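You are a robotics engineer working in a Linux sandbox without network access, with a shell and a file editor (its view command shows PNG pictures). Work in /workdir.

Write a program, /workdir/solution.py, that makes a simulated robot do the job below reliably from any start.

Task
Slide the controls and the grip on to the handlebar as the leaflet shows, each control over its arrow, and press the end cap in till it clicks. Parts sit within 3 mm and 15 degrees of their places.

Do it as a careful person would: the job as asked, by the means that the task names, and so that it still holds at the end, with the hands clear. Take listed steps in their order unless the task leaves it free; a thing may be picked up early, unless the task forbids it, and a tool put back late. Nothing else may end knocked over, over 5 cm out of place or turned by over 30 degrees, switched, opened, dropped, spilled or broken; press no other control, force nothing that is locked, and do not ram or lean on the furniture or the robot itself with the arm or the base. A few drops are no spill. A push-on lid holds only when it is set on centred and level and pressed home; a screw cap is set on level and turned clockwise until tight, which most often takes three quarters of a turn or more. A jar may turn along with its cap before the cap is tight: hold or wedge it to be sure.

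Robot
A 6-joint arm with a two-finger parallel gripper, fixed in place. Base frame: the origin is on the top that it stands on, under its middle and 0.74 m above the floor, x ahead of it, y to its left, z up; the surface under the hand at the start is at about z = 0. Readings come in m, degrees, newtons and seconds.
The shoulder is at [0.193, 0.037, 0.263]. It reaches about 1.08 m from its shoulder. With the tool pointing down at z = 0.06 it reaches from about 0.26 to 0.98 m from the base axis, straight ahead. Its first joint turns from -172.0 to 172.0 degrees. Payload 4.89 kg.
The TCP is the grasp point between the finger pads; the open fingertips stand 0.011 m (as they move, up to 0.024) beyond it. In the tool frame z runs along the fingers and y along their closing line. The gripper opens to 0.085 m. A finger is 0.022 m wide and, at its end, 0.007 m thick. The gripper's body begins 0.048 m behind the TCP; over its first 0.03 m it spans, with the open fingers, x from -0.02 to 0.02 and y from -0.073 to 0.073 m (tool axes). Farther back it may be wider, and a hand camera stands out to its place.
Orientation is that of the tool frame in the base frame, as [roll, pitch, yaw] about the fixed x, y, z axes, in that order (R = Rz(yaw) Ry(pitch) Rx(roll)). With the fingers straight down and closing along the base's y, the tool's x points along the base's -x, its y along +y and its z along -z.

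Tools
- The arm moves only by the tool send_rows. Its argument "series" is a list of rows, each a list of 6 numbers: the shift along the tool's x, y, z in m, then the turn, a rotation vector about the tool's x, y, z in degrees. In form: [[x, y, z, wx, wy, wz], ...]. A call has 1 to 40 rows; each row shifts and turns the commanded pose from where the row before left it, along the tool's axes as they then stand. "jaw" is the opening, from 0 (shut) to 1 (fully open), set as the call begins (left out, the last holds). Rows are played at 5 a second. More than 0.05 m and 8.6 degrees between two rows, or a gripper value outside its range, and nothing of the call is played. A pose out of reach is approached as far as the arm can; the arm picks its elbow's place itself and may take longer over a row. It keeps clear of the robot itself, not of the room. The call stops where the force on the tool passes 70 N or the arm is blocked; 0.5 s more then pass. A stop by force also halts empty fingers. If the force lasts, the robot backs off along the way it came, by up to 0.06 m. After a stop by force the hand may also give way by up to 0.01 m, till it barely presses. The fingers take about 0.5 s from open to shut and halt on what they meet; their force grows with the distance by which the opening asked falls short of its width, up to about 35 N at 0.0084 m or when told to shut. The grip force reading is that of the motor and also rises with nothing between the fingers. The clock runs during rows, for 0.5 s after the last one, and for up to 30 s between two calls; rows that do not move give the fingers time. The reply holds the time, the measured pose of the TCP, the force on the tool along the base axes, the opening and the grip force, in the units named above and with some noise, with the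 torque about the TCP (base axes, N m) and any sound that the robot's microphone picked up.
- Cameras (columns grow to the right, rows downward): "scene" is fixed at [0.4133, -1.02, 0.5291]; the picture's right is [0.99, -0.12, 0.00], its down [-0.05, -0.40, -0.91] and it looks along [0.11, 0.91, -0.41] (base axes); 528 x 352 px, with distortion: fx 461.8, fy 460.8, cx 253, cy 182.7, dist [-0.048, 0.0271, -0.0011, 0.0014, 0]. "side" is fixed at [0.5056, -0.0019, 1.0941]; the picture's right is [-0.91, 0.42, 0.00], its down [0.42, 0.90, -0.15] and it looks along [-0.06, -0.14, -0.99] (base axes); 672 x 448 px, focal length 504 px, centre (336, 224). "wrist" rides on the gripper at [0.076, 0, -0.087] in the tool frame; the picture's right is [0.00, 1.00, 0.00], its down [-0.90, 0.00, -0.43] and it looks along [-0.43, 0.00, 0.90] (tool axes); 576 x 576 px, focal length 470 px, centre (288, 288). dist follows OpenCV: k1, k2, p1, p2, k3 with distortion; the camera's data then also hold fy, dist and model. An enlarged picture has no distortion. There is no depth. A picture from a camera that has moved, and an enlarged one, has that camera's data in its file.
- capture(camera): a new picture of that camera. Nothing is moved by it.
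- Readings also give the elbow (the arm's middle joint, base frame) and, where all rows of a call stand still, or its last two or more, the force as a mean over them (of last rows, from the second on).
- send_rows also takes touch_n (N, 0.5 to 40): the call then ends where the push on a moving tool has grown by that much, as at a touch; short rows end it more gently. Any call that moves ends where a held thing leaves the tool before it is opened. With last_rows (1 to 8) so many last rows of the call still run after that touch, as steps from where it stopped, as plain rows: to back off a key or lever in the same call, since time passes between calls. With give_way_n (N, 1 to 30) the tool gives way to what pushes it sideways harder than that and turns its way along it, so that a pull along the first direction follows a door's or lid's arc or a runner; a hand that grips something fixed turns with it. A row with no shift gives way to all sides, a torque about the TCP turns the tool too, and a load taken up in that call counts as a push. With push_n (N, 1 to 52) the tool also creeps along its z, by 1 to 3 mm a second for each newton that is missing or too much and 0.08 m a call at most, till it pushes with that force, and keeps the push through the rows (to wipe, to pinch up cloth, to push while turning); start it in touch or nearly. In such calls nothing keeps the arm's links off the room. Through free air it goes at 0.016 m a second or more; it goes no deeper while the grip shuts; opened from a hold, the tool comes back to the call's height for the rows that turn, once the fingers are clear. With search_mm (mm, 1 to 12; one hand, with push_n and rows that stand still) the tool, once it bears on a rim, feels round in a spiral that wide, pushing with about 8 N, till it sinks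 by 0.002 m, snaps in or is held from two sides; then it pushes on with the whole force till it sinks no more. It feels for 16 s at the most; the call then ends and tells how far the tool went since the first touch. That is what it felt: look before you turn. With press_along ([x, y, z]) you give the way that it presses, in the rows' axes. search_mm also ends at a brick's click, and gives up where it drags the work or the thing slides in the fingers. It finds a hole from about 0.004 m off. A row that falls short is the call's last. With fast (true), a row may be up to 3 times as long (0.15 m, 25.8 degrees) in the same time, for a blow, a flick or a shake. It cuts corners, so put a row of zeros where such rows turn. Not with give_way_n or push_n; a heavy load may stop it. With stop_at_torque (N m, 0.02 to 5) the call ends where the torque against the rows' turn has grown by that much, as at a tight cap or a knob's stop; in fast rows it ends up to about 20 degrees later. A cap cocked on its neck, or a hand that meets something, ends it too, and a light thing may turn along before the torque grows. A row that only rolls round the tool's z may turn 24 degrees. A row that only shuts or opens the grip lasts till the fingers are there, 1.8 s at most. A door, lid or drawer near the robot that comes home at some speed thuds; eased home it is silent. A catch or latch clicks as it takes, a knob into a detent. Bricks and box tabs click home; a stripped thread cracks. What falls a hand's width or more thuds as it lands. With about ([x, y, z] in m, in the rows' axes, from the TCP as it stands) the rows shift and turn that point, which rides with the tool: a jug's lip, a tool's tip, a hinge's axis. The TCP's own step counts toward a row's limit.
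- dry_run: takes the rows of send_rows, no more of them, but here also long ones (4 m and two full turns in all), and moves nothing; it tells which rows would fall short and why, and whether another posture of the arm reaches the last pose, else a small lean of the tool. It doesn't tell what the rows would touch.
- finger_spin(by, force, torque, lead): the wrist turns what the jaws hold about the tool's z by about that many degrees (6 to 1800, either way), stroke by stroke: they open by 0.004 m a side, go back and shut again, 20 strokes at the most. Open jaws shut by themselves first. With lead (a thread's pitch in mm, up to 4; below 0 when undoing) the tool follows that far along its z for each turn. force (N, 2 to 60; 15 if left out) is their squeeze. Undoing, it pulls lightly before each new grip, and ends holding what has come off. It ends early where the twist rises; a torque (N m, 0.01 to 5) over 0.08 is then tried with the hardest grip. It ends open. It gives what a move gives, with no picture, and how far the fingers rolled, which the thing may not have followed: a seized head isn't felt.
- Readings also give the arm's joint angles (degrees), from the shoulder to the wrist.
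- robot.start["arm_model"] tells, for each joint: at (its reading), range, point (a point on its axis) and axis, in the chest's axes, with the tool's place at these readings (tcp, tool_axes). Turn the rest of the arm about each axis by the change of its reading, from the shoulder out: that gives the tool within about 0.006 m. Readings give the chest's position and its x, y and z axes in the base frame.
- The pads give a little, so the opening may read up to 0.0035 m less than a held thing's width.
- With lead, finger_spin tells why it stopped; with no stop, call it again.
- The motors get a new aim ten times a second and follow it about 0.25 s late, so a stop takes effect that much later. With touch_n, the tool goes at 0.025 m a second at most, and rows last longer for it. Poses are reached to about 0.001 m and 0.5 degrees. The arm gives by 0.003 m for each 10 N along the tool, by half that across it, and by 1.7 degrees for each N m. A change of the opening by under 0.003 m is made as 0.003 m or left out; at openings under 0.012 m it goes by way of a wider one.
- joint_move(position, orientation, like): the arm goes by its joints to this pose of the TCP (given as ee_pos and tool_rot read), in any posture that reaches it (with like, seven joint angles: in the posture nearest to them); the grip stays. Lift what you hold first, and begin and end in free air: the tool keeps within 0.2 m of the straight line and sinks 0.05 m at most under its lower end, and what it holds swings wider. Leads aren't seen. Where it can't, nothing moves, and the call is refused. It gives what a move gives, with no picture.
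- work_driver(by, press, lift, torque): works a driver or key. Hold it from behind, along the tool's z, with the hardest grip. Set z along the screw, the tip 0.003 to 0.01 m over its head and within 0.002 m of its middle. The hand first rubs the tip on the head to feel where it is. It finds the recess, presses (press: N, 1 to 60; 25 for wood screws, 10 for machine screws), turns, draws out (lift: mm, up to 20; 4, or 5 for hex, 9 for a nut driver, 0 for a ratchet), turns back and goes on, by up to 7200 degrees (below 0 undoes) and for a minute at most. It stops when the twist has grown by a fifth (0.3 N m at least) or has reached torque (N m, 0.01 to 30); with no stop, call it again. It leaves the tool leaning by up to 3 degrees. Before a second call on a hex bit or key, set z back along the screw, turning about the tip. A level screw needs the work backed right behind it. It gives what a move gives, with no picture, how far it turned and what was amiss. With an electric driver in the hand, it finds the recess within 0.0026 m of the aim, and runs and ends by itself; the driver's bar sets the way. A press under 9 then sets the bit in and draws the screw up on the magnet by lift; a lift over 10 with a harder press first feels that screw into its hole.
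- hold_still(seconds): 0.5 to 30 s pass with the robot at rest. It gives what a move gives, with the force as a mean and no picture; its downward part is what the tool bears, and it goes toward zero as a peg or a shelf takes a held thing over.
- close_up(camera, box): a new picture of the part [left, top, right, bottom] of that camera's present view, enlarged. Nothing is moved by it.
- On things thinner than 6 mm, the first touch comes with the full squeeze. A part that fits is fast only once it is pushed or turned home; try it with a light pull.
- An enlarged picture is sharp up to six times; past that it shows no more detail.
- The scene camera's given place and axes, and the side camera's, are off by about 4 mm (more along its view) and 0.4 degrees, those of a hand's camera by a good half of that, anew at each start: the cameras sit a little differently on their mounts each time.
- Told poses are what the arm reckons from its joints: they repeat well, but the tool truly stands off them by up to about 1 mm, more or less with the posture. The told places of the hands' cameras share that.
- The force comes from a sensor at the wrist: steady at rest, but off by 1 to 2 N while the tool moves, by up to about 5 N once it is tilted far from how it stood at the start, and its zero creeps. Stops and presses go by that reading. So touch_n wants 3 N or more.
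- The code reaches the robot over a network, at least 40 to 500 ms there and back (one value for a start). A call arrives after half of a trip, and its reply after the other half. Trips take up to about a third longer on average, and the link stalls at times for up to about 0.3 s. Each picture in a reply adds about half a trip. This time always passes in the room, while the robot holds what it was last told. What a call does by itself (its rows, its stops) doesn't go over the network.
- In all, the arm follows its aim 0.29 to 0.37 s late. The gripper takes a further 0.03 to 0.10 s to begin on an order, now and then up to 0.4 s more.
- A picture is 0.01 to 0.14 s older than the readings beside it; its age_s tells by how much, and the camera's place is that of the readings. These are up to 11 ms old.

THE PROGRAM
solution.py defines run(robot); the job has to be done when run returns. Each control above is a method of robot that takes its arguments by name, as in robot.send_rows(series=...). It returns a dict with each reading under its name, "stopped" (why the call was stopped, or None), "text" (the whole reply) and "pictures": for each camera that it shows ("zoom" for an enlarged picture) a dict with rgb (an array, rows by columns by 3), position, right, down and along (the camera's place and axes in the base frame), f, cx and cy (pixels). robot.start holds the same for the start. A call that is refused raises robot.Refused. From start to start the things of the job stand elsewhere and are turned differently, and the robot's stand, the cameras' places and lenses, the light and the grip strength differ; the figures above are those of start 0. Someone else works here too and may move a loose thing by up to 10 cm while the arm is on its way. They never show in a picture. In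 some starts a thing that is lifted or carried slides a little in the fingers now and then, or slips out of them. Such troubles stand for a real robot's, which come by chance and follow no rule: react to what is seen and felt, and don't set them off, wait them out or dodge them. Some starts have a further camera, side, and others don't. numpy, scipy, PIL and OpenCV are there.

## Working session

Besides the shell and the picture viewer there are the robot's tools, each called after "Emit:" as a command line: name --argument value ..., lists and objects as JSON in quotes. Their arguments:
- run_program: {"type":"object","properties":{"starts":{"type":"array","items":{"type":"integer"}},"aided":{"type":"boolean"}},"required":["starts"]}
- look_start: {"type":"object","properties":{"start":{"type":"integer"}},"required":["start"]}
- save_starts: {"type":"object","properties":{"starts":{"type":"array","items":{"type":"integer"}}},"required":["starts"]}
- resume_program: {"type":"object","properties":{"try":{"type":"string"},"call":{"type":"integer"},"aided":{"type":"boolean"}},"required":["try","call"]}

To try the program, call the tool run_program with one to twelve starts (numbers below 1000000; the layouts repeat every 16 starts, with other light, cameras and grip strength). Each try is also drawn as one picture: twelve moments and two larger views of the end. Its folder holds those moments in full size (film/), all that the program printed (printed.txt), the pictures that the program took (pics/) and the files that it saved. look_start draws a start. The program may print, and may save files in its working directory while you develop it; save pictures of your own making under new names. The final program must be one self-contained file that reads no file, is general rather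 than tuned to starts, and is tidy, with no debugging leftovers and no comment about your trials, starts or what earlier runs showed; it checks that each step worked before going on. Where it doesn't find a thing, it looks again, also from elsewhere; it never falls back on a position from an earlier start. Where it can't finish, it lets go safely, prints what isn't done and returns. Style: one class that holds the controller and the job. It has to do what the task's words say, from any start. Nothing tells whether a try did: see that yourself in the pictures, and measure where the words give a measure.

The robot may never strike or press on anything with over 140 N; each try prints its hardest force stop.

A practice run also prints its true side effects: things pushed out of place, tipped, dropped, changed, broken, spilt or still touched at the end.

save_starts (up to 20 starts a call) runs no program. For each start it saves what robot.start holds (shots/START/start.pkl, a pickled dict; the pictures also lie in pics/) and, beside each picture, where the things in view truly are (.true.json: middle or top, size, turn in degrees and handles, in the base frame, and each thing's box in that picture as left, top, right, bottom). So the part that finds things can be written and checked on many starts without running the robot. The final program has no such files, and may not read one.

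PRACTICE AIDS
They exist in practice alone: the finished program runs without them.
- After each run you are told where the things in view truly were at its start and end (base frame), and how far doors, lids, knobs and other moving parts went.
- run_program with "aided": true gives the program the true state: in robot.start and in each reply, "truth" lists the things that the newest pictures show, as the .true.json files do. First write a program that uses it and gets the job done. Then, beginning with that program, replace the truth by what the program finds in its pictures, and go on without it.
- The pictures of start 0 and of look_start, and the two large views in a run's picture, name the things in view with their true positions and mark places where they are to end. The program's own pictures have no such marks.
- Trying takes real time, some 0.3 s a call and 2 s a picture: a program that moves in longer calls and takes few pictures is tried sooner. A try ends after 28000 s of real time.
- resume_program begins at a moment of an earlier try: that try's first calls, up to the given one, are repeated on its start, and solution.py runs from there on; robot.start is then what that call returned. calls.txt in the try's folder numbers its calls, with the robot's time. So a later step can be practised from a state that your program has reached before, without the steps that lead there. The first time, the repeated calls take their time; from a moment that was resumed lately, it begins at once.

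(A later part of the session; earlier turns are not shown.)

```bash
cd /workdir; cat src/b_vision.py src/c_arm.py
```

```text
# ----------------------------------------------------------------------------------- vision

def make_view(picture, white=None, distance=0.5):
    """Sort a picture's pixels by colour.  distance is roughly how far off the things are."""
    rgb = cv2.GaussianBlur(picture["rgb"].astype(np.float32), (0, 0), 0.7)
    if white is None:
        white = np.percentile(rgb.reshape(-1, 3), 80, axis=0)
    rgb *= (np.mean(white) / white).astype(np.float32)
    hue, saturation, value = cv2.split(cv2.cvtColor(rgb, cv2.COLOR_RGB2HSV))
    small = cv2.resize(value, None, fx=1 / 8, fy=1 / 8, interpolation=cv2.INTER_AREA)
    span = int(0.05 * picture["f"] / distance / 8) | 1
    light = cv2.blur(cv2.morphologyEx(small, cv2.MORPH_CLOSE, np.ones((span, span))), (span, span))
    light = cv2.resize(np.maximum(light, 0.55 * np.percentile(small, 85)), value.shape[::-1])
    vivid = (saturation > 0.36) & (saturation * value > 0.1 * light)
    labels = np.select(
        [vivid & ((hue < 13) | (hue > 335)), vivid & (hue < 33), vivid & (hue < 65) & (saturation > 0.45),
         vivid & (hue > 95) & (hue < 175), vivid & (hue > 190) & (hue < 250), value < 0.36 * light],
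        [RED, BROWN, YELLOW, GREEN, BLUE, BLACK], PLAIN).astype(np.uint8)
    red, green, blue = cv2.split(rgb)
    warm = (red - blue) / (red + blue + 0.1 * light)
    ruddy = (red - green) / (red + green + 0.1 * light)
    signals = {BLACK: -np.minimum(value / light, 0.8) / 0.5, YELLOW: warm / 0.45, BROWN: warm / 0.3,
               BLUE: -warm / 0.45, RED: ruddy / 0.5, GREEN: -ruddy / 0.3}
    axes = np.c_[picture["right"], picture["down"], picture["along"]]
    return SimpleNamespace(
        pose=frame(picture["position"], axes), f=picture["f"], raw=picture["rgb"], labels=labels, signals=signals,
        centre=np.array([picture["cx"], picture["cy"]]) - 0.5, hidden=np.zeros_like(labels),
        behind=np.zeros_like(labels))


def project(view, points):
    """Pixels and depths of points of the base frame."""
    local = (np.asarray(points) - view.pose[:3, 3]) @ view.pose[:3, :3]
    depth = np.maximum(local[..., 2], 0.005)
    return view.centre + view.f * local[..., :2] / depth[..., None], depth


def on_level(view, pixel, height):
    """The point at this height that the pixel shows."""
    ray = view.pose[:3, :3] @ np.r_[(pixel - view.centre) / view.f, 1]
    return view.pose[:3, 3] + ray * (height - view.pose[2, 3]) / min(ray[2], -0.05)


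def sample(image, pixels, outside=0):
    grid = np.asarray(pixels, np.float32).reshape(len(pixels), -1, 2)
    blend = cv2.INTER_NEAREST if image.dtype == np.uint8 else cv2.INTER_LINEAR
    return cv2.remap(image, grid, None, blend, borderValue=outside).reshape(np.shape(pixels)[:-1] + image.shape[2:])


def draw(shape, pose, view, size=None):
    """The shape's colours as the view would show them, and each piece's outline as corner numbers."""
    canvas = np.zeros(size or view.labels.shape, np.uint8)
    pixels = project(view, apply(pose, shape.corners))[0].astype(np.float32)
    fine = np.round(pixels * 16).astype(np.int32)
    outlines = {}
    for k in np.argsort(-norm(apply(pose, shape.centres) - view.pose[:3, 3], axis=1)):
        first, last = shape.spans[k]
        outlines[k] = first + cv2.convexHull(pixels[first:last], returnPoints=False)[:, 0]
        cv2.fillConvexPoly(canvas, fine[outlines[k]], shape.colours[k], shift=4)
    return canvas, outlines


def grown(mask, pixels):
    width = 2 * max(1, int(round(pixels))) + 1
    return cv2.dilate((mask > 0).astype(np.uint8), np.ones((width, width), np.uint8))


def edge_matches(shape, pose, view, reach):
    """Points of the shape's outline, their normals and the picture's edges within reach of them."""
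    canvas, outlines = draw(shape, pose, view)
    pixels, depth = project(view, apply(pose, shape.corners))
    scale = view.f / np.median(depth)
    a = np.concatenate(list(outlines.values()))
    b = np.concatenate([np.roll(o, -1) for o in outlines.values()])
    colours = np.concatenate([np.full(len(o), shape.colours[k]) for k, o in outlines.items()])
    along = pixels[b] - pixels[a]
    length = norm(along, axis=1) + 1e-9
    marks = np.r_[0, np.cumsum(length)]
    spots = np.arange(0.5, marks[-1], max(2.0, 1.2 * MM * scale))
    side = np.searchsorted(marks, spots) - 1
    share = ((spots - marks[side]) / length[side])[:, None]
    points = shape.corners[a[side]] * (1 - share) + shape.corners[b[side]] * share
    normals = along[side][:, ::-1] * [1, -1] / length[side, None]
    at = project(view, apply(pose, points))[0]
    colours = colours[side]
    outside = sample(canvas, at + 2.2 * normals, GREY)
    keep = (outside != colours) & (outside != GREY) & (sample(canvas, at - normals) == colours)
    keep &= (sample(view.hidden, at, 1) == 0) & (colours != GREY)
    keep &= FAMILY[sample(view.behind, at + 2.2 * normals)] != FAMILY[colours]
    points, normals, at, colours = points[keep], normals[keep], at[keep], colours[keep]
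    found, strength = at.copy(), np.zeros(len(at))
    pitch = max(1.0, reach * scale / 30)
    half = int(np.ceil(max(reach * scale / pitch, 2))) + 3
    offsets = np.arange(-half, half + 1) * pitch
    for colour in set(colours):
        rows = np.flatnonzero(colours == colour)
        lines = at[rows, None] + offsets[:, None] * normals[rows, None]
        profile = sample(view.signals[colour], lines, np.nan)
        drop = np.nan_to_num(profile[:, :-4] + profile[:, 1:-3] - profile[:, 3:-1] - profile[:, 4:]) / 2
        drop *= sample(view.hidden, lines[:, 2:-2], 1) == 0
        nearness = 1 - 0.5 * (offsets[2:-2] / offsets[-1]) ** 2
        peak = 1 + np.argmax((drop * nearness)[:, 1:-1], axis=1)
        before, top, after = (drop[np.arange(len(rows)), peak + k] for k in (-1, 0, 1))
        between = np.clip((after - before) / np.maximum(4 * top - 2 * before - 2 * after, 1e-6), -1, 1)
        found[rows] += (offsets[peak + 2] + between * pitch)[:, None] * normals[rows]
        strength[rows] = np.clip((top - 0.12) / 0.3, 0, 1)
    return SimpleNamespace(points=points, normals=normals, found=found, strength=strength, scale=scale)


def refine(shape, pose, views, play, reaches=(6, 4, 2.5, 1.5, 1, 0.7), axes=np.eye(3), lens=False):
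    """Fit the shape's outline to the views' edges.

    play is how far the pose may be off (mm and degrees, along the axes) and reaches how far
    each round looks (mm).  With lens, the camera's error on its mount is fitted too.  Gives the
    pose, the share of the outline that lies on an edge, and the camera's error.
    """
    play = np.r_[play, [2, 2, 2, 0.3, 0.3, 0.3] * lens] * np.tile([MM] * 3 + [1] * 3, 1 + lens)
    guess = np.zeros(len(play))
    pivot = frame(apply(pose, shape.middle), axes)

    def state(x):
        fix = twist(x[6:] * play[6:]) if lens else np.eye(4)
        return pivot @ twist(x[:6] * play[:6]) @ inv(pivot) @ pose, fix

    def gaps(x):
        placed, fix = state(x)
        return np.concatenate([
            np.sum(m.normals * (project(v, apply(v.pose @ inv(v.pose @ fix) @ placed, m.points))[0]
                                - m.found), axis=1) / m.scale for v, m in zip(views, matches)])

    for reach in np.array(reaches) * MM:
        placed, fix = state(guess)
        matches = [edge_matches(shape, v.pose @ inv(v.pose @ fix) @ placed, v, reach) for v in views]
        strength = np.concatenate([m.strength for m in matches])
        if strength.sum() < 12:
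            return pose, 0.0, np.eye(4)
        for _ in range(3):
            gap = gaps(guess)
            slope = np.array([gaps(guess + d) - gap for d in 0.01 * np.eye(len(play))]).T / 0.01
            weight = strength / (1 + (gap / (0.35 * reach)) ** 2) / (0.6 * reach) ** 2
            guess -= np.linalg.solve(slope.T * weight @ slope + np.eye(len(play)), slope.T * weight @ gap + guess)
    near = np.maximum(0.5 * MM, np.concatenate([np.full(len(m.points), 1 / m.scale) for m in matches]))
    placed, fix = state(guess)
    return placed, float(np.mean((strength > 0.2) & (np.abs(gaps(guess)) < near))), fix


def find_label(view):
    """The best match of the stand's coloured arrows in a view: its merit and the stand's pose."""
    cell = 2.5 * MM
    x, y = np.meshgrid(*[np.arange(-1.0, 1.0, cell)] * 2)
    labels = sample(view.labels, project(view, np.dstack([x, y, np.full_like(x, LABEL_TOP)]))[0])
    spots = {}
    for colour, weight in ((GREEN, 0.6), (BLUE, 0.3), (YELLOW, 0.3)):
        mask = (labels == colour).astype(np.float32)
        spots[colour] = weight * np.maximum(cv2.blur(mask, (5, 5)) - 1.5 * cv2.blur(mask, (23, 23)), 0)
    best = (0.0, np.eye(4))
    for yaw in range(0, 360, 5):
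        offsets = {c: np.round(turn(z=yaw + ARROWS[c])[:2, 0] * 31 * MM / cell).astype(int) for c in spots}
        merit = sum(np.roll(spots[c], -offsets[c], (1, 0)) for c in spots)
        at = np.unravel_index(np.argmax(merit), merit.shape)
        if merit[at] > best[0]:
            best = (float(merit[at]), frame((x[at], y[at], 0)) @ turn(z=yaw))
    return best


def agreement(canvas, labels, hidden):
    """How well a drawn shape covers pixels of its colours and no others, at each place in a window."""
    size = np.sqrt(np.count_nonzero(canvas))
    filled = cv2.morphologyEx(grown(canvas, 0), cv2.MORPH_CLOSE, np.ones((int(size * 0.7) | 1,) * 2),
                              borderType=cv2.BORDER_CONSTANT, borderValue=0)
    rim = (grown(canvas, 0.2 * size) > 0) & (filled == 0)
    bore = (filled > 0) & (grown(canvas, 0) == 0)
    total, merit = 0.0, 0.0
    for colour in set(np.unique(canvas)) - {PLAIN, GREY}:
        weight = 1.0 if colour == BLACK else 2.0
        want = canvas == colour
        total += weight * want.sum()
        kernel = weight * (want - 0.8 * (rim | (bore & (colour != BLACK))) - 0.8 * ((canvas > 0) & ~want
                                                                                 & (colour != BLACK)))
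        seen = np.where(hidden > 0, 0.3, labels == colour)
        merit = merit + cv2.matchTemplate(seen.astype(np.float32), kernel.astype(np.float32), cv2.TM_CCORR)
    return merit / max(total, 1)


def best_near(shape, pose, view, slack):
    """Slide the shape, by about slack mm at most, to where it agrees best with the view: (merit, pose)."""
    middle = apply(pose, shape.middle)
    pixel, depth = project(view, middle)
    shrink, span = depth / view.f / (1.1 * MM), int(shape.radius / MM) + 12
    reach = np.arange(-span - slack, span + slack + 1) / shrink
    window = pixel + np.dstack(np.meshgrid(reach, reach))
    small = SimpleNamespace(pose=view.pose, f=view.f * shrink, centre=(view.centre - pixel) * shrink + span)
    canvas = draw(shape, pose, small, (2 * span + 1,) * 2)[0]
    _, merit, _, at = cv2.minMaxLoc(agreement(canvas, sample(view.labels, window), sample(view.hidden, window, 1)))
    return merit, frame(on_level(view, pixel + (np.array(at) - slack) / shrink, middle[2]) - middle) @ pose


def find_part(name, view, place, level, rests):
    """Try the part in these ways of lying near a place: (merit, pose), best first."""
    shape, found = SHAPES[name], []
    for up in rests:
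        height = apply(resting(shape, up, 0, place, level), shape.middle)[2]
        middle = on_level(view, project(view, place)[0], height)
        found += [best_near(shape, resting(shape, up, yaw, middle, level), view, 28)
                  for yaw in range(0, 360, 360 if name in ROUND and not any(up[:2]) else 15)]
    return sorted(found, key=lambda match: -match[0])


def resting(shape, up, yaw, place, level):
    """The shape lying with its own direction up on top, its middle over the place."""
    pose = turn(z=yaw) @ swing(up, UP)
    middle = apply(pose, shape.middle)
    lowest = apply(pose, shape.corners)[:, 2].min()
    return frame((place[0] - middle[0], place[1] - middle[1], level - lowest)) @ pose


def showing(shape, pose, view):
    """The share of the shape that the view has in sight, and the share of that in the right colours."""
    in_sight = np.mean(sample(view.hidden, project(view, apply(pose, shape.skin[::5]))[0], 1) == 0)
    if in_sight < 0.1:
        return 0.0, 0.0
    canvas = draw(shape, pose, view)[0]
    open_to_view = (canvas != PLAIN) & (canvas != GREY) & (canvas != view.behind) & (view.hidden == 0)
    return in_sight, np.sum(open_to_view & (canvas == view.labels)) / max(1, open_to_view.sum())


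def blobs(view, colour):
    """Where patches of this colour lie, taken to be at about a part's height."""
    mask = ((view.labels == colour) & (view.hidden == 0)).astype(np.uint8)
    thickness = cv2.distanceTransform(cv2.morphologyEx(mask, cv2.MORPH_CLOSE, np.ones((3, 3))), cv2.DIST_L2, 3)
    scale = view.f / view.pose[2, 3]
    weight = cv2.GaussianBlur(grown(thickness > 1.8 * MM * scale, 0).astype(np.float32), (0, 0), 0.012 * scale)
    places = []
    while len(places) < 14:
        _, most, _, at = cv2.minMaxLoc(weight)
        if most < 0.08:
            break
        places.append(on_level(view, np.array(at), 0.02))
        cv2.circle(weight, at, int(0.045 * scale), 0, -1)
    return places


# ----------------------------------------------------------------------------- arm and hand

SHOULDER = np.array([0.06, 0.0, 0.263])
UPPER_ARM, FOREARM, WRIST_SIDE, WRIST_LINK, HAND_LENGTH = 0.425, 0.392, 0.134, 0.1, 0.242
JOINT_RANGE = np.array([[-167, 167], [-92, 109], [14, 158], [-63, 270], [12, 168], [-171, 171]])
OPEN = 0.085
CAMERA_SLANT = 25.5


def arm_at(joints):
    """The tool's pose at these joint angles, and balls (x, y, z, radius) that cover the arm."""
    swivel, lift, bend, pitch, side, roll = np.radians(joints)
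    out = np.array([np.cos(swivel), np.sin(swivel), 0])
    left = np.array([-out[1], out[0], 0])
    elbow = SHOULDER + UPPER_ARM * (np.sin(lift) * out + np.cos(lift) * UP)
    forward = np.sin(lift + bend) * out + np.cos(lift + bend) * UP
    wrist = elbow + FOREARM * forward
    slope = lift + bend - pitch
    link = np.cos(slope) * out - np.sin(slope) * UP
    normal = np.sin(slope) * out + np.cos(slope) * UP
    z = np.cos(side) * left - np.sin(side) * normal
    across = np.sin(side) * left + np.cos(side) * normal
    x = -np.cos(roll) * link + np.sin(roll) * across
    y = np.cos(roll) * across + np.sin(roll) * link
    knee = wrist + WRIST_SIDE * left
    palm = knee + WRIST_LINK * link
    limbs = [(elbow + 0.138 * left, (SHOULDER + elbow) / 2 + 0.138 * left, 0.058, 4),
             (elbow, wrist + 0.02 * forward, 0.059, 10), (wrist, knee, 0.062, 4),
             (knee - 0.02 * link, palm - 0.02 * z, 0.058, 4), (palm, palm + 0.11 * z, 0.048, 5)]
    balls = np.concatenate([np.linspace([*a, r], [*b, r], n) for a, b, r, n in limbs])
    return frame(palm + HAND_LENGTH * z, np.c_[x, y, z]), balls


def joints_for(tool):
    """The joint angles, elbow up, that put the tool at this pose; None if it is out of reach."""
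    x, z = tool[:3, 0], tool[:3, 2]
    palm = tool[:3, 3] - HAND_LENGTH * z - SHOULDER
    if norm(palm[:2]) < 0.2:
        return None
    swivel = np.arctan2(palm[1], palm[0]) - np.arcsin(WRIST_SIDE / norm(palm[:2]))
    out = np.array([np.cos(swivel), np.sin(swivel), 0])
    left = np.array([-out[1], out[0], 0])
    side = np.arccos(np.clip(z @ left, -1, 1))
    slope = np.arctan2(-z @ out, -z[2])
    link = np.cos(slope) * out - np.sin(slope) * UP
    roll = np.arctan2(-x @ np.cross(z, link), -x @ link)
    wrist = palm - WRIST_LINK * link
    cosine = ((wrist @ out) ** 2 + wrist[2] ** 2 - UPPER_ARM ** 2 - FOREARM ** 2) / (2 * UPPER_ARM * FOREARM)
    if abs(cosine) >= 1:
        return None
    bend = np.arccos(cosine)
    lift = np.arctan2(wrist @ out, wrist[2]) - np.arctan2(FOREARM * np.sin(bend), UPPER_ARM + FOREARM * cosine)
    joints = np.degrees([swivel, lift, bend, lift + bend - slope, side, roll])
    return joints if np.all((joints > JOINT_RANGE[:, 0]) & (joints < JOINT_RANGE[:, 1])) else None


def fingertip(opening):
    """How far the fingertips stand beyond the TCP."""
    return (24 - 0.925 * (57.15 - np.sqrt(57.15 ** 2 - (opening / MM / 2 - 5) ** 2))) * MM


@functools.lru_cache(maxsize=None)
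def hand_at(opening):
    """Boxes that cover the hand, points on them, and the fingers alone as points and as a shape."""
    gap, tip = opening / MM / 2, fingertip(opening) / MM
    finger = np.array([[(-11, 11), (gap, gap + 7), (tip - 37.5, tip)],
                       [(-10, 10), (gap + 7, gap + 14), (tip - 37.5, tip - 7)],
                       [(-15, 15), (gap + 2, gap + 26), (tip - 55, tip - 37.5)]])
    mirrored = finger.copy()
    mirrored[:, 1] = -finger[:, 1, ::-1]
    knuckle = 63 + gap / 4
    boxes = np.concatenate([finger, mirrored, [
        [(-20, 20), (-knuckle, knuckle), (-95, tip - 70)], [(-20, 20), (-gap - 34, gap + 34), (-60, tip - 55)],
        [(-38, 38), (-38, 38), (-130, -88)], [(-56, -30), (-19, 19), (-120, -80)],
        [(35, 65), (-8, 8), (-125, -98)], [(62, 90), (-16, 16), (-115, -80)], [(62, 100), (-16, 16), (-115, -92)]]])

    def edges(chosen, count):
        corners = np.array([list(itertools.product(*box)) for box in chosen]) * MM
        pairs = [(i, i | bit) for i in range(8) for bit in (1, 2, 4) if not i & bit]
        return np.concatenate([np.linspace(corners[:, i], corners[:, j], count).reshape(-1, 3) for i, j in pairs])

    tips = np.unique(edges(boxes[[0, 1, 3, 4]], 5), axis=0)
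    tips = tips[tips[:, 2] > (tip - 20) * MM]
    return SimpleNamespace(
        boxes=boxes * MM, tips=tips, points=np.r_[tips, np.unique(edges(boxes, 3), axis=0)],
        shape=solid(*[block(*box, GREY) for box in boxes[:8]], spacing=200))


def box_gaps(points, boxes):
    """Each point's distance from the nearest of the boxes, below zero inside one."""
    beyond = np.maximum(boxes[:, :, 0] - points[:, None], points[:, None] - boxes[:, :, 1])
    outside = np.sqrt(np.sum(np.maximum(beyond, 0) ** 2, axis=2))
    return np.min(outside + np.minimum(beyond.max(axis=2), 0), axis=1)


# Table, board, back wall and side wall in the kit's frame; the stand's plate in its own; the
# leaflet leaning behind the board; the robot's pedestal and mast in the base frame.
BENCH = np.array([[(-2, 2), (-2, 2), (-1, 0)], [(-0.3115, 0.3115), (-0.1315, 0.1115), (-1, 0.009)],
                  [(-2, 2), (0.33, 1), (0, 2)], [(0.6, 1), (-2, 2), (0, 2)], [(-1, -0.55), (-0.02, 1), (0, 0.13)]])
PLATE = np.array([[(-0.074, 0.074), (-0.074, 0.074), (-1, LABEL_TOP)]])
LEAFLET = np.array([[(-0.55, -0.027), (0, 0.4), (-0.1, 0.335)]])
LEAFLET_POSE = frame((0, 0.128, 0)) @ turn(x=-34)
PEDESTAL = np.array([[(-0.12, 0.154), (-0.219, 0.125), (0.06, 0.103)], [(-0.115, 0.115), (-0.115, 0.115), (0, 0.06)],
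                     [(-0.109, -0.059), (-0.198, -0.148), (0, 2)], [(-0.03, 0.15), (-0.09, 0.09), (0, 0.34)]])


# ----------------------------------------------------------------------------------- grasps

def pinch(centre, closing, width, *contact):
    """Two opposite places on a part: their middle, the closing line, and where the pads bear (mm)."""
    line = np.concatenate([np.linspace(a, b, 21) for a, b in zip(contact[::2], contact[1::2])])
    return SimpleNamespace(centre=np.array(centre) * MM, closing=np.array(closing, float),
                           width=width * MM, contact=line * MM)


def round_pinches(width, low, high, centre, azimuths=(0,)):
    return [pinch((0, 0, centre), turn(z=a)[:3, 1], width, (0, 0, low), (0, 0, high)) for a in azimuths]


def lengthwise(low, high, half_width, bottom, top):
    x, z = (low + high) / 2, (bottom + top) / 2
    return [pinch((x, 0, z), (1, 0, 0), high - low, (x, 0, bottom), (x, 0, top), (x, -half_width, z), (x, half_width, z))]


def endwise(radius, height):
    z = height / 2
    return [pinch((0, 0, z), (0, 0, 1), height, (0, -radius, z), (0, radius, z), (-radius, 0, z), (radius, 0, z))]


ASKEW = (0, -20, 20, -38, 38)
PINCHES = {
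    "display": [pinch((29.2, 0, 21), (0, 1, 0), 41.8, (26, 0, 3), (26, 0, 31), (32.5, 0, 3), (32.5, 0, 31))]
    + round_pinches(30.8, 0, 20, 10) + lengthwise(-21.3, 36.3, 4, 2, 18) + endwise(15, 20),
    "bell": round_pinches(30.8, 0, 14, 7, ASKEW) + lengthwise(-21.3, 56.6, 4, 2, 12) + endwise(15, 14)
    + [pinch((39.9, 0, 10), (0, 1, 0), 33.5, (39.9, 0, 7), (39.9, 0, 13))],
    "lever": round_pinches(30.8, 0, 20, 10, ASKEW) + lengthwise(-21.3, 55.4, 4, 2, 18) + endwise(15, 20)
    + [pinch((53, 0, 70), (1, 0, 0.04), 10.4, (53, -5, 58), (53, 5, 82))],
    "throttle": round_pinches(38.7, 0, 22, 11, ASKEW) + lengthwise(-19.35, 49.7, 7, 3, 18) + endwise(19, 22),
    "collar": round_pinches(34.8, 0, 10, 5) + endwise(17, 10),
    "grip": round_pinches(32.6, 0, 90, 76) + round_pinches(32, 0, 90, 45),
    "cap": round_pinches(32, 14, 22, 20) + round_pinches(16.6, 3, 14, 7),
}


@functools.lru_cache(maxsize=None)
def grasps(name):
    """(pinch, the tool's pose in the part's frame) for the ways in which the hand fits round a part."""
    found = []
    for where in PINCHES[name]:
        y = where.closing / norm(where.closing)
        x = np.cross(y, -UP) / norm(y[:2]) if y[2] < 1 else np.array([1.0, 0, 0])
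        hand = hand_at(round(where.width + 0.003, 4))
        for side, lean in itertools.product((0, 180), np.arange(-180, 180, 7.5)):
            if side and name in ROUND:
                continue
            tool = frame(where.centre, np.c_[x, y, np.cross(x, y)]) @ turn(z=side) @ turn(y=lean)
            tool = tool @ frame((0, 0, 0.0095 - fingertip(where.width)))
            if abs(lean) < 70 and y[2] < 1:
                lowest = 0.015 if name == "cap" else 0.002
                tool = raised(tool, max(0, lowest - apply(tool, hand.tips)[:, 2].min()))
            if box_gaps(apply(inv(tool), SHAPES[name].skin), hand.boxes).min() > 0.7 * MM:
                found.append((where, tool))
    return found


def bearing(where, tool):
    """How long a stretch of the part (mm) the pads bear on, with the tool at this pose on it."""
    x, _, z = apply(inv(tool), where.contact).T
    covered = where.contact[(np.abs(x) < 0.0105) & (z < fingertip(where.width) - 0.5 * MM) & (z > -0.014)]
    return norm(np.ptp(covered, axis=0)) / MM if len(covered) else 0.0


def off_axis(where):
    """What it costs to hold a part by these places rather than close to its bore."""
    return 0.3 * (norm(where.centre[:2]) / MM + max(0, where.width / MM - 45))


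def fit_for_bar(name, where, grasp):
    """Whether a grasp keeps the camera on top and in sight of the end that goes on to the bar."""
    if name == "grip":
        return grasp[2, 2] < -0.96 and where.centre[2] > 0.06
    return grasp[2, 2] < -0.3 and grasp[2, 0] > -0.01 and where.width < 0.045 and where.closing[2] < 1


def twins(name, pose):
    """The poses that can't be told from this one."""
    if name not in ROUND:
        return [pose]
    up = pose[2, :3]
    if norm(up[:2]) > 0.05:
        pose = pose @ turn(z=heading(up))
    ends = [pose]
    if name != "cap":
        ends.append(pose @ frame(2 * SHAPES[name].middle * UP) @ turn(y=180))
    return [end @ turn(z=yaw) for end in ends for yaw in range(0, 360, 30)]
```

```bash
cd /workdir; cat src/d_job.py
```

```text
# -------------------------------------------------------------------------------------- job

ORDER = ("display", "bell", "lever", "throttle", "collar", "grip", "cap")
# Each part's place on the bar: the height of its lower end, and the arrow that it points along.
SEATS = {"display": (49, 270), "bell": (69, 180), "lever": (83, 90), "throttle": (103, 0),
         "collar": (125, 0), "grip": (135, 0), "cap": (212, 0)}
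RING_HEIGHTS = {"display": 20, "bell": 14, "lever": 20, "throttle": 22, "collar": 10, "grip": 90, "cap": 24}
STILL = [0.0] * 6
SURE = 0.6
HEADROOM = 0.15
# Openings asked for on the rubber grip: one that flattens it for a firm hold, one that leaves it round.
FIRM, EASED = 0.021, 0.030


class HandlebarFitter:
    """Finds the kit with the cameras and fits its parts one by one.

    A step that doesn't work out raises RuntimeError; the part is then put down and looked for anew.
    """

    def __init__(self, robot):
        self.robot = robot
        self.read(robot.start)
        self.asked = self.tool
        camera = robot.start["pictures"]["wrist"]
        self.lens = inv(self.tool) @ make_view(camera).pose
        self.focal, self.pixels = camera["f"], camera["rgb"].shape[0]
        self.lens_fix, self.skew = np.eye(4), np.eye(4)
        self.white = None
        self.jaw = OPEN
        self.kit = self.stand = None
        self.loose, self.fitted, self.merits = {}, {}, {}
        self.held = None
        self.survey_count = 0
        self.clicked = False
        self.setbacks = collections.Counter()

    # ---- moving

    def read(self, reply):
        self.reply = reply
        self.tool = frame(reply["ee_pos"], Rotation.from_euler("xyz", reply["tool_rot"], degrees=True).as_matrix())
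        self.joints = np.array(reply["joint angles"])[[0, 1, 3, 4, 5, 6]]

    def send(self, rows, **options):
        """Play rows, keeping track of the pose asked for; gives why they were stopped, if they were."""
        for first in range(0, len(rows), 40):
            series = [[float(v) for v in row] for row in rows[first:first + 40]]
            self.read(self.robot.send_rows(series=series, **options))
            self.clicked |= "cap" in self.fitted and any(word in str(self.reply.get("heard")) for word in ("click", "snap"))
            if self.reply["stopped"] or "push_n" in options:
                self.asked = self.tool
                return self.reply["stopped"]
            self.asked = functools.reduce(np.matmul, map(twist, series), self.asked)
        return None

    def follow(self, poses, **options):
        return self.send([step_between(a, b) for a, b in zip([self.asked, *poses], poses)], **options)

    def slide(self, goal, stride=0.02, **options):
        """Go straight to a pose; gives why the move was stopped, if it was."""
        change = step_between(self.asked, goal)
        count = int(max(norm(change[:3]) / stride, norm(change[3:]) / 6)) + 1
        return self.follow([self.asked @ twist(change * (k + 1) / count) for k in range(count)], **options)

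    def feel(self):
        """The force on the tool at rest."""
        self.send([STILL] * 3)
        return np.array(self.reply.get("mean force", self.reply["contact_force"]))

    def set_jaw(self, opening):
        self.jaw = min(opening, OPEN)
        self.send([STILL] * 4, jaw=self.jaw / OPEN)

    def travel(self, goal):
        """Go to a pose by a way that keeps clear of everything known."""
        way = self.route(self.joints, joints_for(goal))
        if way is None:
            raise RuntimeError("there is no free way for the arm")
        rows, last = [], self.asked
        for start, end in zip(way, way[1:]):
            for count in itertools.count(1):
                poses = [arm_at(joints)[0] for joints in np.linspace(start, end, count + 1)[1:]]
                steps = np.array([step_between(a, b) for a, b in zip([last] + poses, poses)])
                if norm(steps[:, :3], axis=1).max() < 0.045 and norm(steps[:, 3:], axis=1).max() < 8.4:
                    break
            rows += [*steps, STILL]
            last = poses[-1]
        stopped = self.send(rows)
        left = step_between(self.asked, self.tool)
        self.asked = self.asked @ twist(left * (1 if norm(left[:3]) > 0.002 else 0.3))
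        if stopped or norm(step_between(self.tool, goal)[:3]) > 0.006:
            raise RuntimeError(f"the arm didn't arrive ({stopped})")

    # ---- keeping clear

    def things(self, without=None, close=None, room=0.0):
        """Points on the bar and the parts, with the room to leave round each.

        The part named by without is left out, or else taken at the pose close, with that room.
        """
        sets = [(apply(self.stand, BAR.skin), 0)]
        sets += [(apply(pose, SHAPES[n].skin), 0) for n, pose in self.fitted.items() if n != without]
        sets += [(apply(pose, SHAPES[n].skin), 0.004) for n, pose in self.loose.items() if n != without]
        if close is not None:
            sets.append((apply(close, SHAPES[without].skin), room))
        points = np.concatenate([skin for skin, _ in sets])
        return SimpleNamespace(points=points, tree=cKDTree(points),
                               room=np.concatenate([np.full(len(skin), room) for skin, room in sets]))

    def floor(self, points, spread=0.0):
        """The height of the table, the board or the stand's plate under the points."""
        level = np.zeros(np.shape(points)[:-1])
        for pose, box in ((self.kit, BENCH[1]), (self.stand, PLATE[0])):
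            local = apply(inv(pose), points)[..., :2]
            level = np.where(np.all((local > box[:2, 0] - spread) & (local < box[:2, 1] + spread), axis=-1),
                             box[2, 1], level)
        return level

    def room_gaps(self, points):
        return np.min([box_gaps(apply(inv(pose), points), boxes) for pose, boxes in (
            (self.kit, BENCH), (self.stand, PLATE), (self.kit @ LEAFLET_POSE, LEAFLET), (np.eye(4), PEDESTAL))], axis=0)

    def clearance(self, joints, opening, things, load=None):
        """The least gap between the arm, the hand or its load and anything else."""
        if joints is None:
            return -1.0
        tool, balls = arm_at(joints)
        hand = hand_at(round(opening, 3))
        local = apply(inv(tool), things.points)
        near = np.all((local > (-0.08, -0.1, -0.15)) & (local < (0.125, 0.1, 0.05)), axis=1)
        gaps = [0.025, self.room_gaps(apply(tool, hand.points)).min(),
                np.min(self.room_gaps(balls[:, :3]) - balls[:, 3]),
                np.min(things.tree.query(balls[:, :3], distance_upper_bound=0.1)[0] - balls[:, 3]),
                np.min(box_gaps(local[near], hand.boxes) - things.room[near], initial=1),
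                np.min(box_gaps(apply(inv(tool), balls[:13, :3]), hand.boxes) - balls[:13, 3])]
        if load is not None:
            carried = apply(tool, load)
            gaps += [self.room_gaps(carried).min(), things.tree.query(carried, distance_upper_bound=0.03)[0].min()]
        return min(gaps)

    def free_line(self, start, end, opening, things, margin=1.2 * MM, load=None):
        """Whether the hand can go straight from one pose to another."""
        change = step_between(start, end)
        return all(self.clearance(joints_for(start @ twist(change * k)), opening, things, load) > margin
                   for k in np.linspace(0, 1, int(norm(change[:3]) / 0.012) + 2))

    def load(self):
        return apply(self.held.pose, SHAPES[self.held.name].skin[::6]) if self.held else None

    def route(self, start, goal):
        """Joint angles to pass through.  Where it can, the way keeps above anything that stands on the bench."""
        if goal is None:
            return None
        things, load = self.things(), self.load()
        opening = self.held.width if self.held else self.jaw
        points = np.concatenate([hand_at(round(opening, 3)).tips] + [load] * (load is not None))

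        def gap(joints):
            inside = np.all((joints > JOINT_RANGE[:, 0] - 3) & (joints < JOINT_RANGE[:, 1] + 3))
            return self.clearance(joints if inside else None, opening, things, load)

        def lowest(joints):
            tool = arm_at(joints)[0]
            return tool[:2, 3], apply(tool, points)[:, 2].min()

        ends = [(joints, gap(joints) - MM, *lowest(joints)) for joints in (start, goal)]

        def samples(a, b):
            return np.linspace(a, b, int(np.max(np.abs(np.subtract(b, a)) * (1, 1, 1, 0.4, 0.4, 0.2)) / 1.2) + 2)

        @functools.lru_cache(maxsize=None)
        def high(a, b):
            return all(height > min(HEADROOM, *(low - 0.008 + 2 * max(0, norm(place - spot) - 0.025)
                                                for _, _, spot, low in ends))
                       for place, height in map(lowest, samples(a, b)))

        @functools.lru_cache(maxsize=None)
        def free(a, b, margin):
            return all(gap(joints) > min(margin, *(least + 0.001 * np.abs(joints - end).max() for end, least, _, _ in ends))
                       for joints in samples(a, b)[::-1])

        lifts = [np.array([0, -a, b, b - a, 0, 0]) for a, b in (
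            (0, 0), (3, -4), (8, 0), (6, -9), (16, 0), (10, -14), (26, 0), (20, -25), (36, 0), (30, 25), (45, 10))]
        ways = [[start, start + a, goal + b, goal] for a, b in itertools.product(lifts, repeat=2)]
        ways.sort(key=lambda way: np.abs(np.diff(way, axis=0) * (1, 1, 1, 0.6, 0.6, 0.6)).max(axis=1).sum())
        middle = (start + goal) / 2
        chance = np.random.default_rng(0)
        ways += [[start, start + lifts[k % 5], middle + chance.normal((0, -25, 0, -25, 0, 0), (15, 15, 20, 25, 20, 40)),
                  goal + lifts[k // 5 % 5], goal] for k in range(50)]
        ways = [[tuple(joints) for k, joints in enumerate(way) if k == 0 or np.any(joints != way[k - 1])] for way in ways]
        for (keep_high, margin), way in itertools.product(((True, 0.018), (True, 0.009), (False, 0.012)), ways):
            legs = list(zip(way, way[1:]))
            if (not keep_high or all(high(*leg) for leg in legs)) and all(free(*leg, margin) for leg in legs):
                return way
        return None

    # ---- looking

    def aim(self, point, distance, azimuth, slant):
        """The tool's pose that looks at a point from this azimuth, slant degrees off the vertical."""
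        camera = hand_axes(azimuth, CAMERA_SLANT - slant) @ self.lens
        camera[:3, 3] = point - distance * camera[:3, 2]
        return camera @ inv(self.lens)

    def look_from(self, point, distance, slant, avoid=(), prefer=None, without=None):
        """Bring the camera to a free place with a free view of the point; gives the azimuth taken."""
        things, others = self.things(), self.things(without)
        options = []
        for azimuth, (further, steeper) in itertools.product(range(0, 360, 15), ((0, 0), (0.05, 0.15), (0.12, 0.4))):
            tool = self.aim(point, distance + further, azimuth, slant * (1 - steeper))
            joints = joints_for(tool)
            if joints is None:
                continue
            sight = np.linspace(point, (tool @ self.lens)[:3, 3], 24)[4:]
            cost = np.abs((joints - self.joints) * (1, 1, 1, 0.6, 0.6, 0.5)).max() + 900 * further
            cost += 8000 * max(0, 0.03 - others.tree.query(sight)[0].min()) + 200 * (self.room_gaps(sight).min() < 0.005)
            cost += sum(3 * max(0, 85 - abs((azimuth - used + 180) % 360 - 180)) for used in avoid)
            if prefer is not None:
                cost += 3 * abs((azimuth - prefer + 180) % 360 - 180)
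            options.append((cost, azimuth, tool, joints))
        for _, azimuth, tool, joints in sorted(options, key=lambda option: option[0]):
            if self.clearance(joints, OPEN, things) > 0.02 and self.route(self.joints, joints):
                self.travel(tool)
                if self.jaw < OPEN and not self.held:
                    self.set_jaw(OPEN)
                return azimuth
        raise RuntimeError("the camera can't get a view")

    def picture(self, point=None, size=None):
        """A view by the hand's camera, enlarged to this size round a point if one is given."""
        if point is None:
            picture, distance = self.robot.capture(camera="wrist")["pictures"]["wrist"], self.tool[2, 3] + 0.1
        else:
            local = apply(inv(self.tool @ self.lens), point)
            distance = local[2]
            half = int(np.clip(self.focal * size / distance / 2, self.pixels / 12, self.pixels / 2))
            u, v = np.clip(self.pixels / 2 + self.focal * local[:2] / distance, half, self.pixels - half).astype(int)
            box = [int(edge) for edge in (u - half, v - half, u + half, v + half)]
            picture = self.robot.close_up(camera="wrist", box=box)["pictures"]["zoom"]
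        view = make_view(picture, self.white, distance)
        view.pose = self.skew @ view.pose @ self.lens_fix
        view.tool = view.pose @ inv(self.lens)
        fingers = hand_at(round(float(self.reply["opening"]), 3)).shape
        view.fingers = view.hidden = grown(draw(fingers, view.tool, view)[0], 0.004 * view.f)
        return view

    def mask(self, view, *without):
        """Mark what the fingers, the stand and all parts but these cover in a view."""
        view.hidden = view.fingers.copy()
        others = [(SHAPES[n], pose) for n, pose in {**self.loose, **self.fitted}.items() if n not in without]
        for shape, pose in [(BAR, self.stand)] + [(LABEL, self.stand)] * bool(without) + others:
            if apply(inv(view.pose) @ pose, shape.corners)[:, 2].min() > 0.01:
                view.hidden |= grown(draw(shape, pose, view)[0], 0.006 * view.f)
        return view

    def mask_stack(self, view, name):
        """For a part on the bar, mark what stands in front of it and the colours of what lies behind it."""
        top = SEATS[name][0] + RING_HEIGHTS[name]
        above = solid(lathe([(11.1, min(top + 8, 225)), (11.1, 226)], GREY), spacing=200)
        view.hidden = view.fingers | grown(draw(above, self.stand, view)[0] * (name != "cap"), 2)
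        view.behind = draw(LABEL, self.stand, view)[0]
        for other, pose in {**self.loose, **self.fitted}.items():
            if other != name and apply(inv(view.pose) @ pose, SHAPES[other].corners)[:, 2].min() > 0.01:
                canvas = draw(SHAPES[other], pose, view)[0]
                in_front = (canvas == GREY) | (canvas > 0) & (other in self.fitted and SEATS[other][0] >= top)
                view.hidden |= grown(in_front, 0.004 * view.f)
                view.behind = np.where(canvas > 0, canvas, view.behind)
        view.behind = cv2.dilate(view.behind * (view.behind != GREY), np.ones((7, 7), np.uint8))
        return view

    # ---- finding the stand

    def glimpses(self):
        """Views in which the stand may show, the cheapest first."""
        for picture in self.robot.start["pictures"].values():
            yield make_view(picture, distance=1.0)
        for camera, picture in self.robot.start["pictures"].items():
            if camera != "wrist":
                height, width = picture["rgb"].shape[:2]
                white = np.percentile(picture["rgb"].reshape(-1, 3), 80, axis=0)
                tiles = sorted(itertools.product((-1.5, -0.5, 0.5, 1.5), repeat=2), key=norm)
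                for x, y in [(0, 0)] + tiles:
                    box = [int(size * (0.5 + 0.21 * at + 0.17 * side))
                           for side in (-1, 1) for size, at in ((width, x), (height, y))]
                    yield make_view(self.robot.close_up(camera=camera, box=box)["pictures"]["zoom"], white, 1.0)
        outward = self.tool[:3, 3] * (1, 1, 0) / norm(self.tool[:2, 3])
        self.slide(raised(self.tool, 0.5 - self.tool[2, 3]), 0.03)
        for azimuth in range(-150, 151, 50):
            self.slide(frame(0.42 * outward + 0.5 * UP) @ hand_axes(heading(outward) + 160 + azimuth, 0), 0.03)
            yield self.picture()

    def split_lens(self, views, tools):
        """The told places of camera and tool differ by the mount and by a fixed shift; take the shift out."""
        axes = np.concatenate([np.c_[tool[:3, :3], np.eye(3)] for tool in tools] + [0.15 * np.eye(6)[3:]])
        gaps = np.concatenate([(view.pose - tool)[:3, 3] for view, tool in zip(views, tools)] + [np.zeros(3)])
        mount, shift = np.linalg.lstsq(axes, gaps, rcond=None)[0].reshape(2, 3)
        self.lens[:3, 3], self.skew = mount, frame(-shift)
        for view in views:
            view.pose = self.skew @ view.pose

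    def find_stand(self):
        """Find the stand, then fit its label from several sides; that also trues the hand's camera."""
        for view in self.glimpses():
            merit, self.stand = find_label(view)
            if merit > 0.6:
                break
        else:
            raise RuntimeError("the stand isn't to be seen")
        self.kit = self.stand
        label = apply(self.stand, (0, 0, LABEL_TOP))
        self.look_from(label + self.stand[:3, :3] @ (0.05, 0.05, 0), 0.5, 0)
        view = self.picture()
        merit, stand = find_label(view)
        if merit < 0.55:
            raise RuntimeError("the stand isn't where it seemed to be")
        self.kit = self.stand = refine(LABEL, stand, [self.mask(view)], (5, 5, 0.1, 0.1, 0.1, 5), (8, 5, 3, 2))[0]
        blank = apply(self.stand, [(x, y, LABEL_TOP) for x in (-0.05, 0.05) for y in (-0.05, 0.05)])
        self.white = np.median(sample(view.raw, project(view, blank)[0]), axis=0)
        views, tools, used = [], [], []
        for slant in (8, 35, 35, 8):
            used.append(self.look_from(apply(self.stand, (0, 0, LABEL_TOP)), 0.33, slant, used))
            views.append(self.mask(self.picture(apply(self.stand, (0, 0, LABEL_TOP)), 0.22)))
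            tools.append(self.tool)
        self.split_lens(views, tools)
        stand, share, self.lens_fix = refine(LABEL, self.stand, views, (5, 5, 0.2, 0.03, 0.03, 5), lens=True)
        if share < 0.5:
            raise RuntimeError("the stand's label can't be made out")
        self.lens = self.lens @ self.lens_fix
        self.kit = self.stand = frame(stand[:3, 3] * (1, 1, 0)) @ turn(z=heading(stand[:3, 0]))
```

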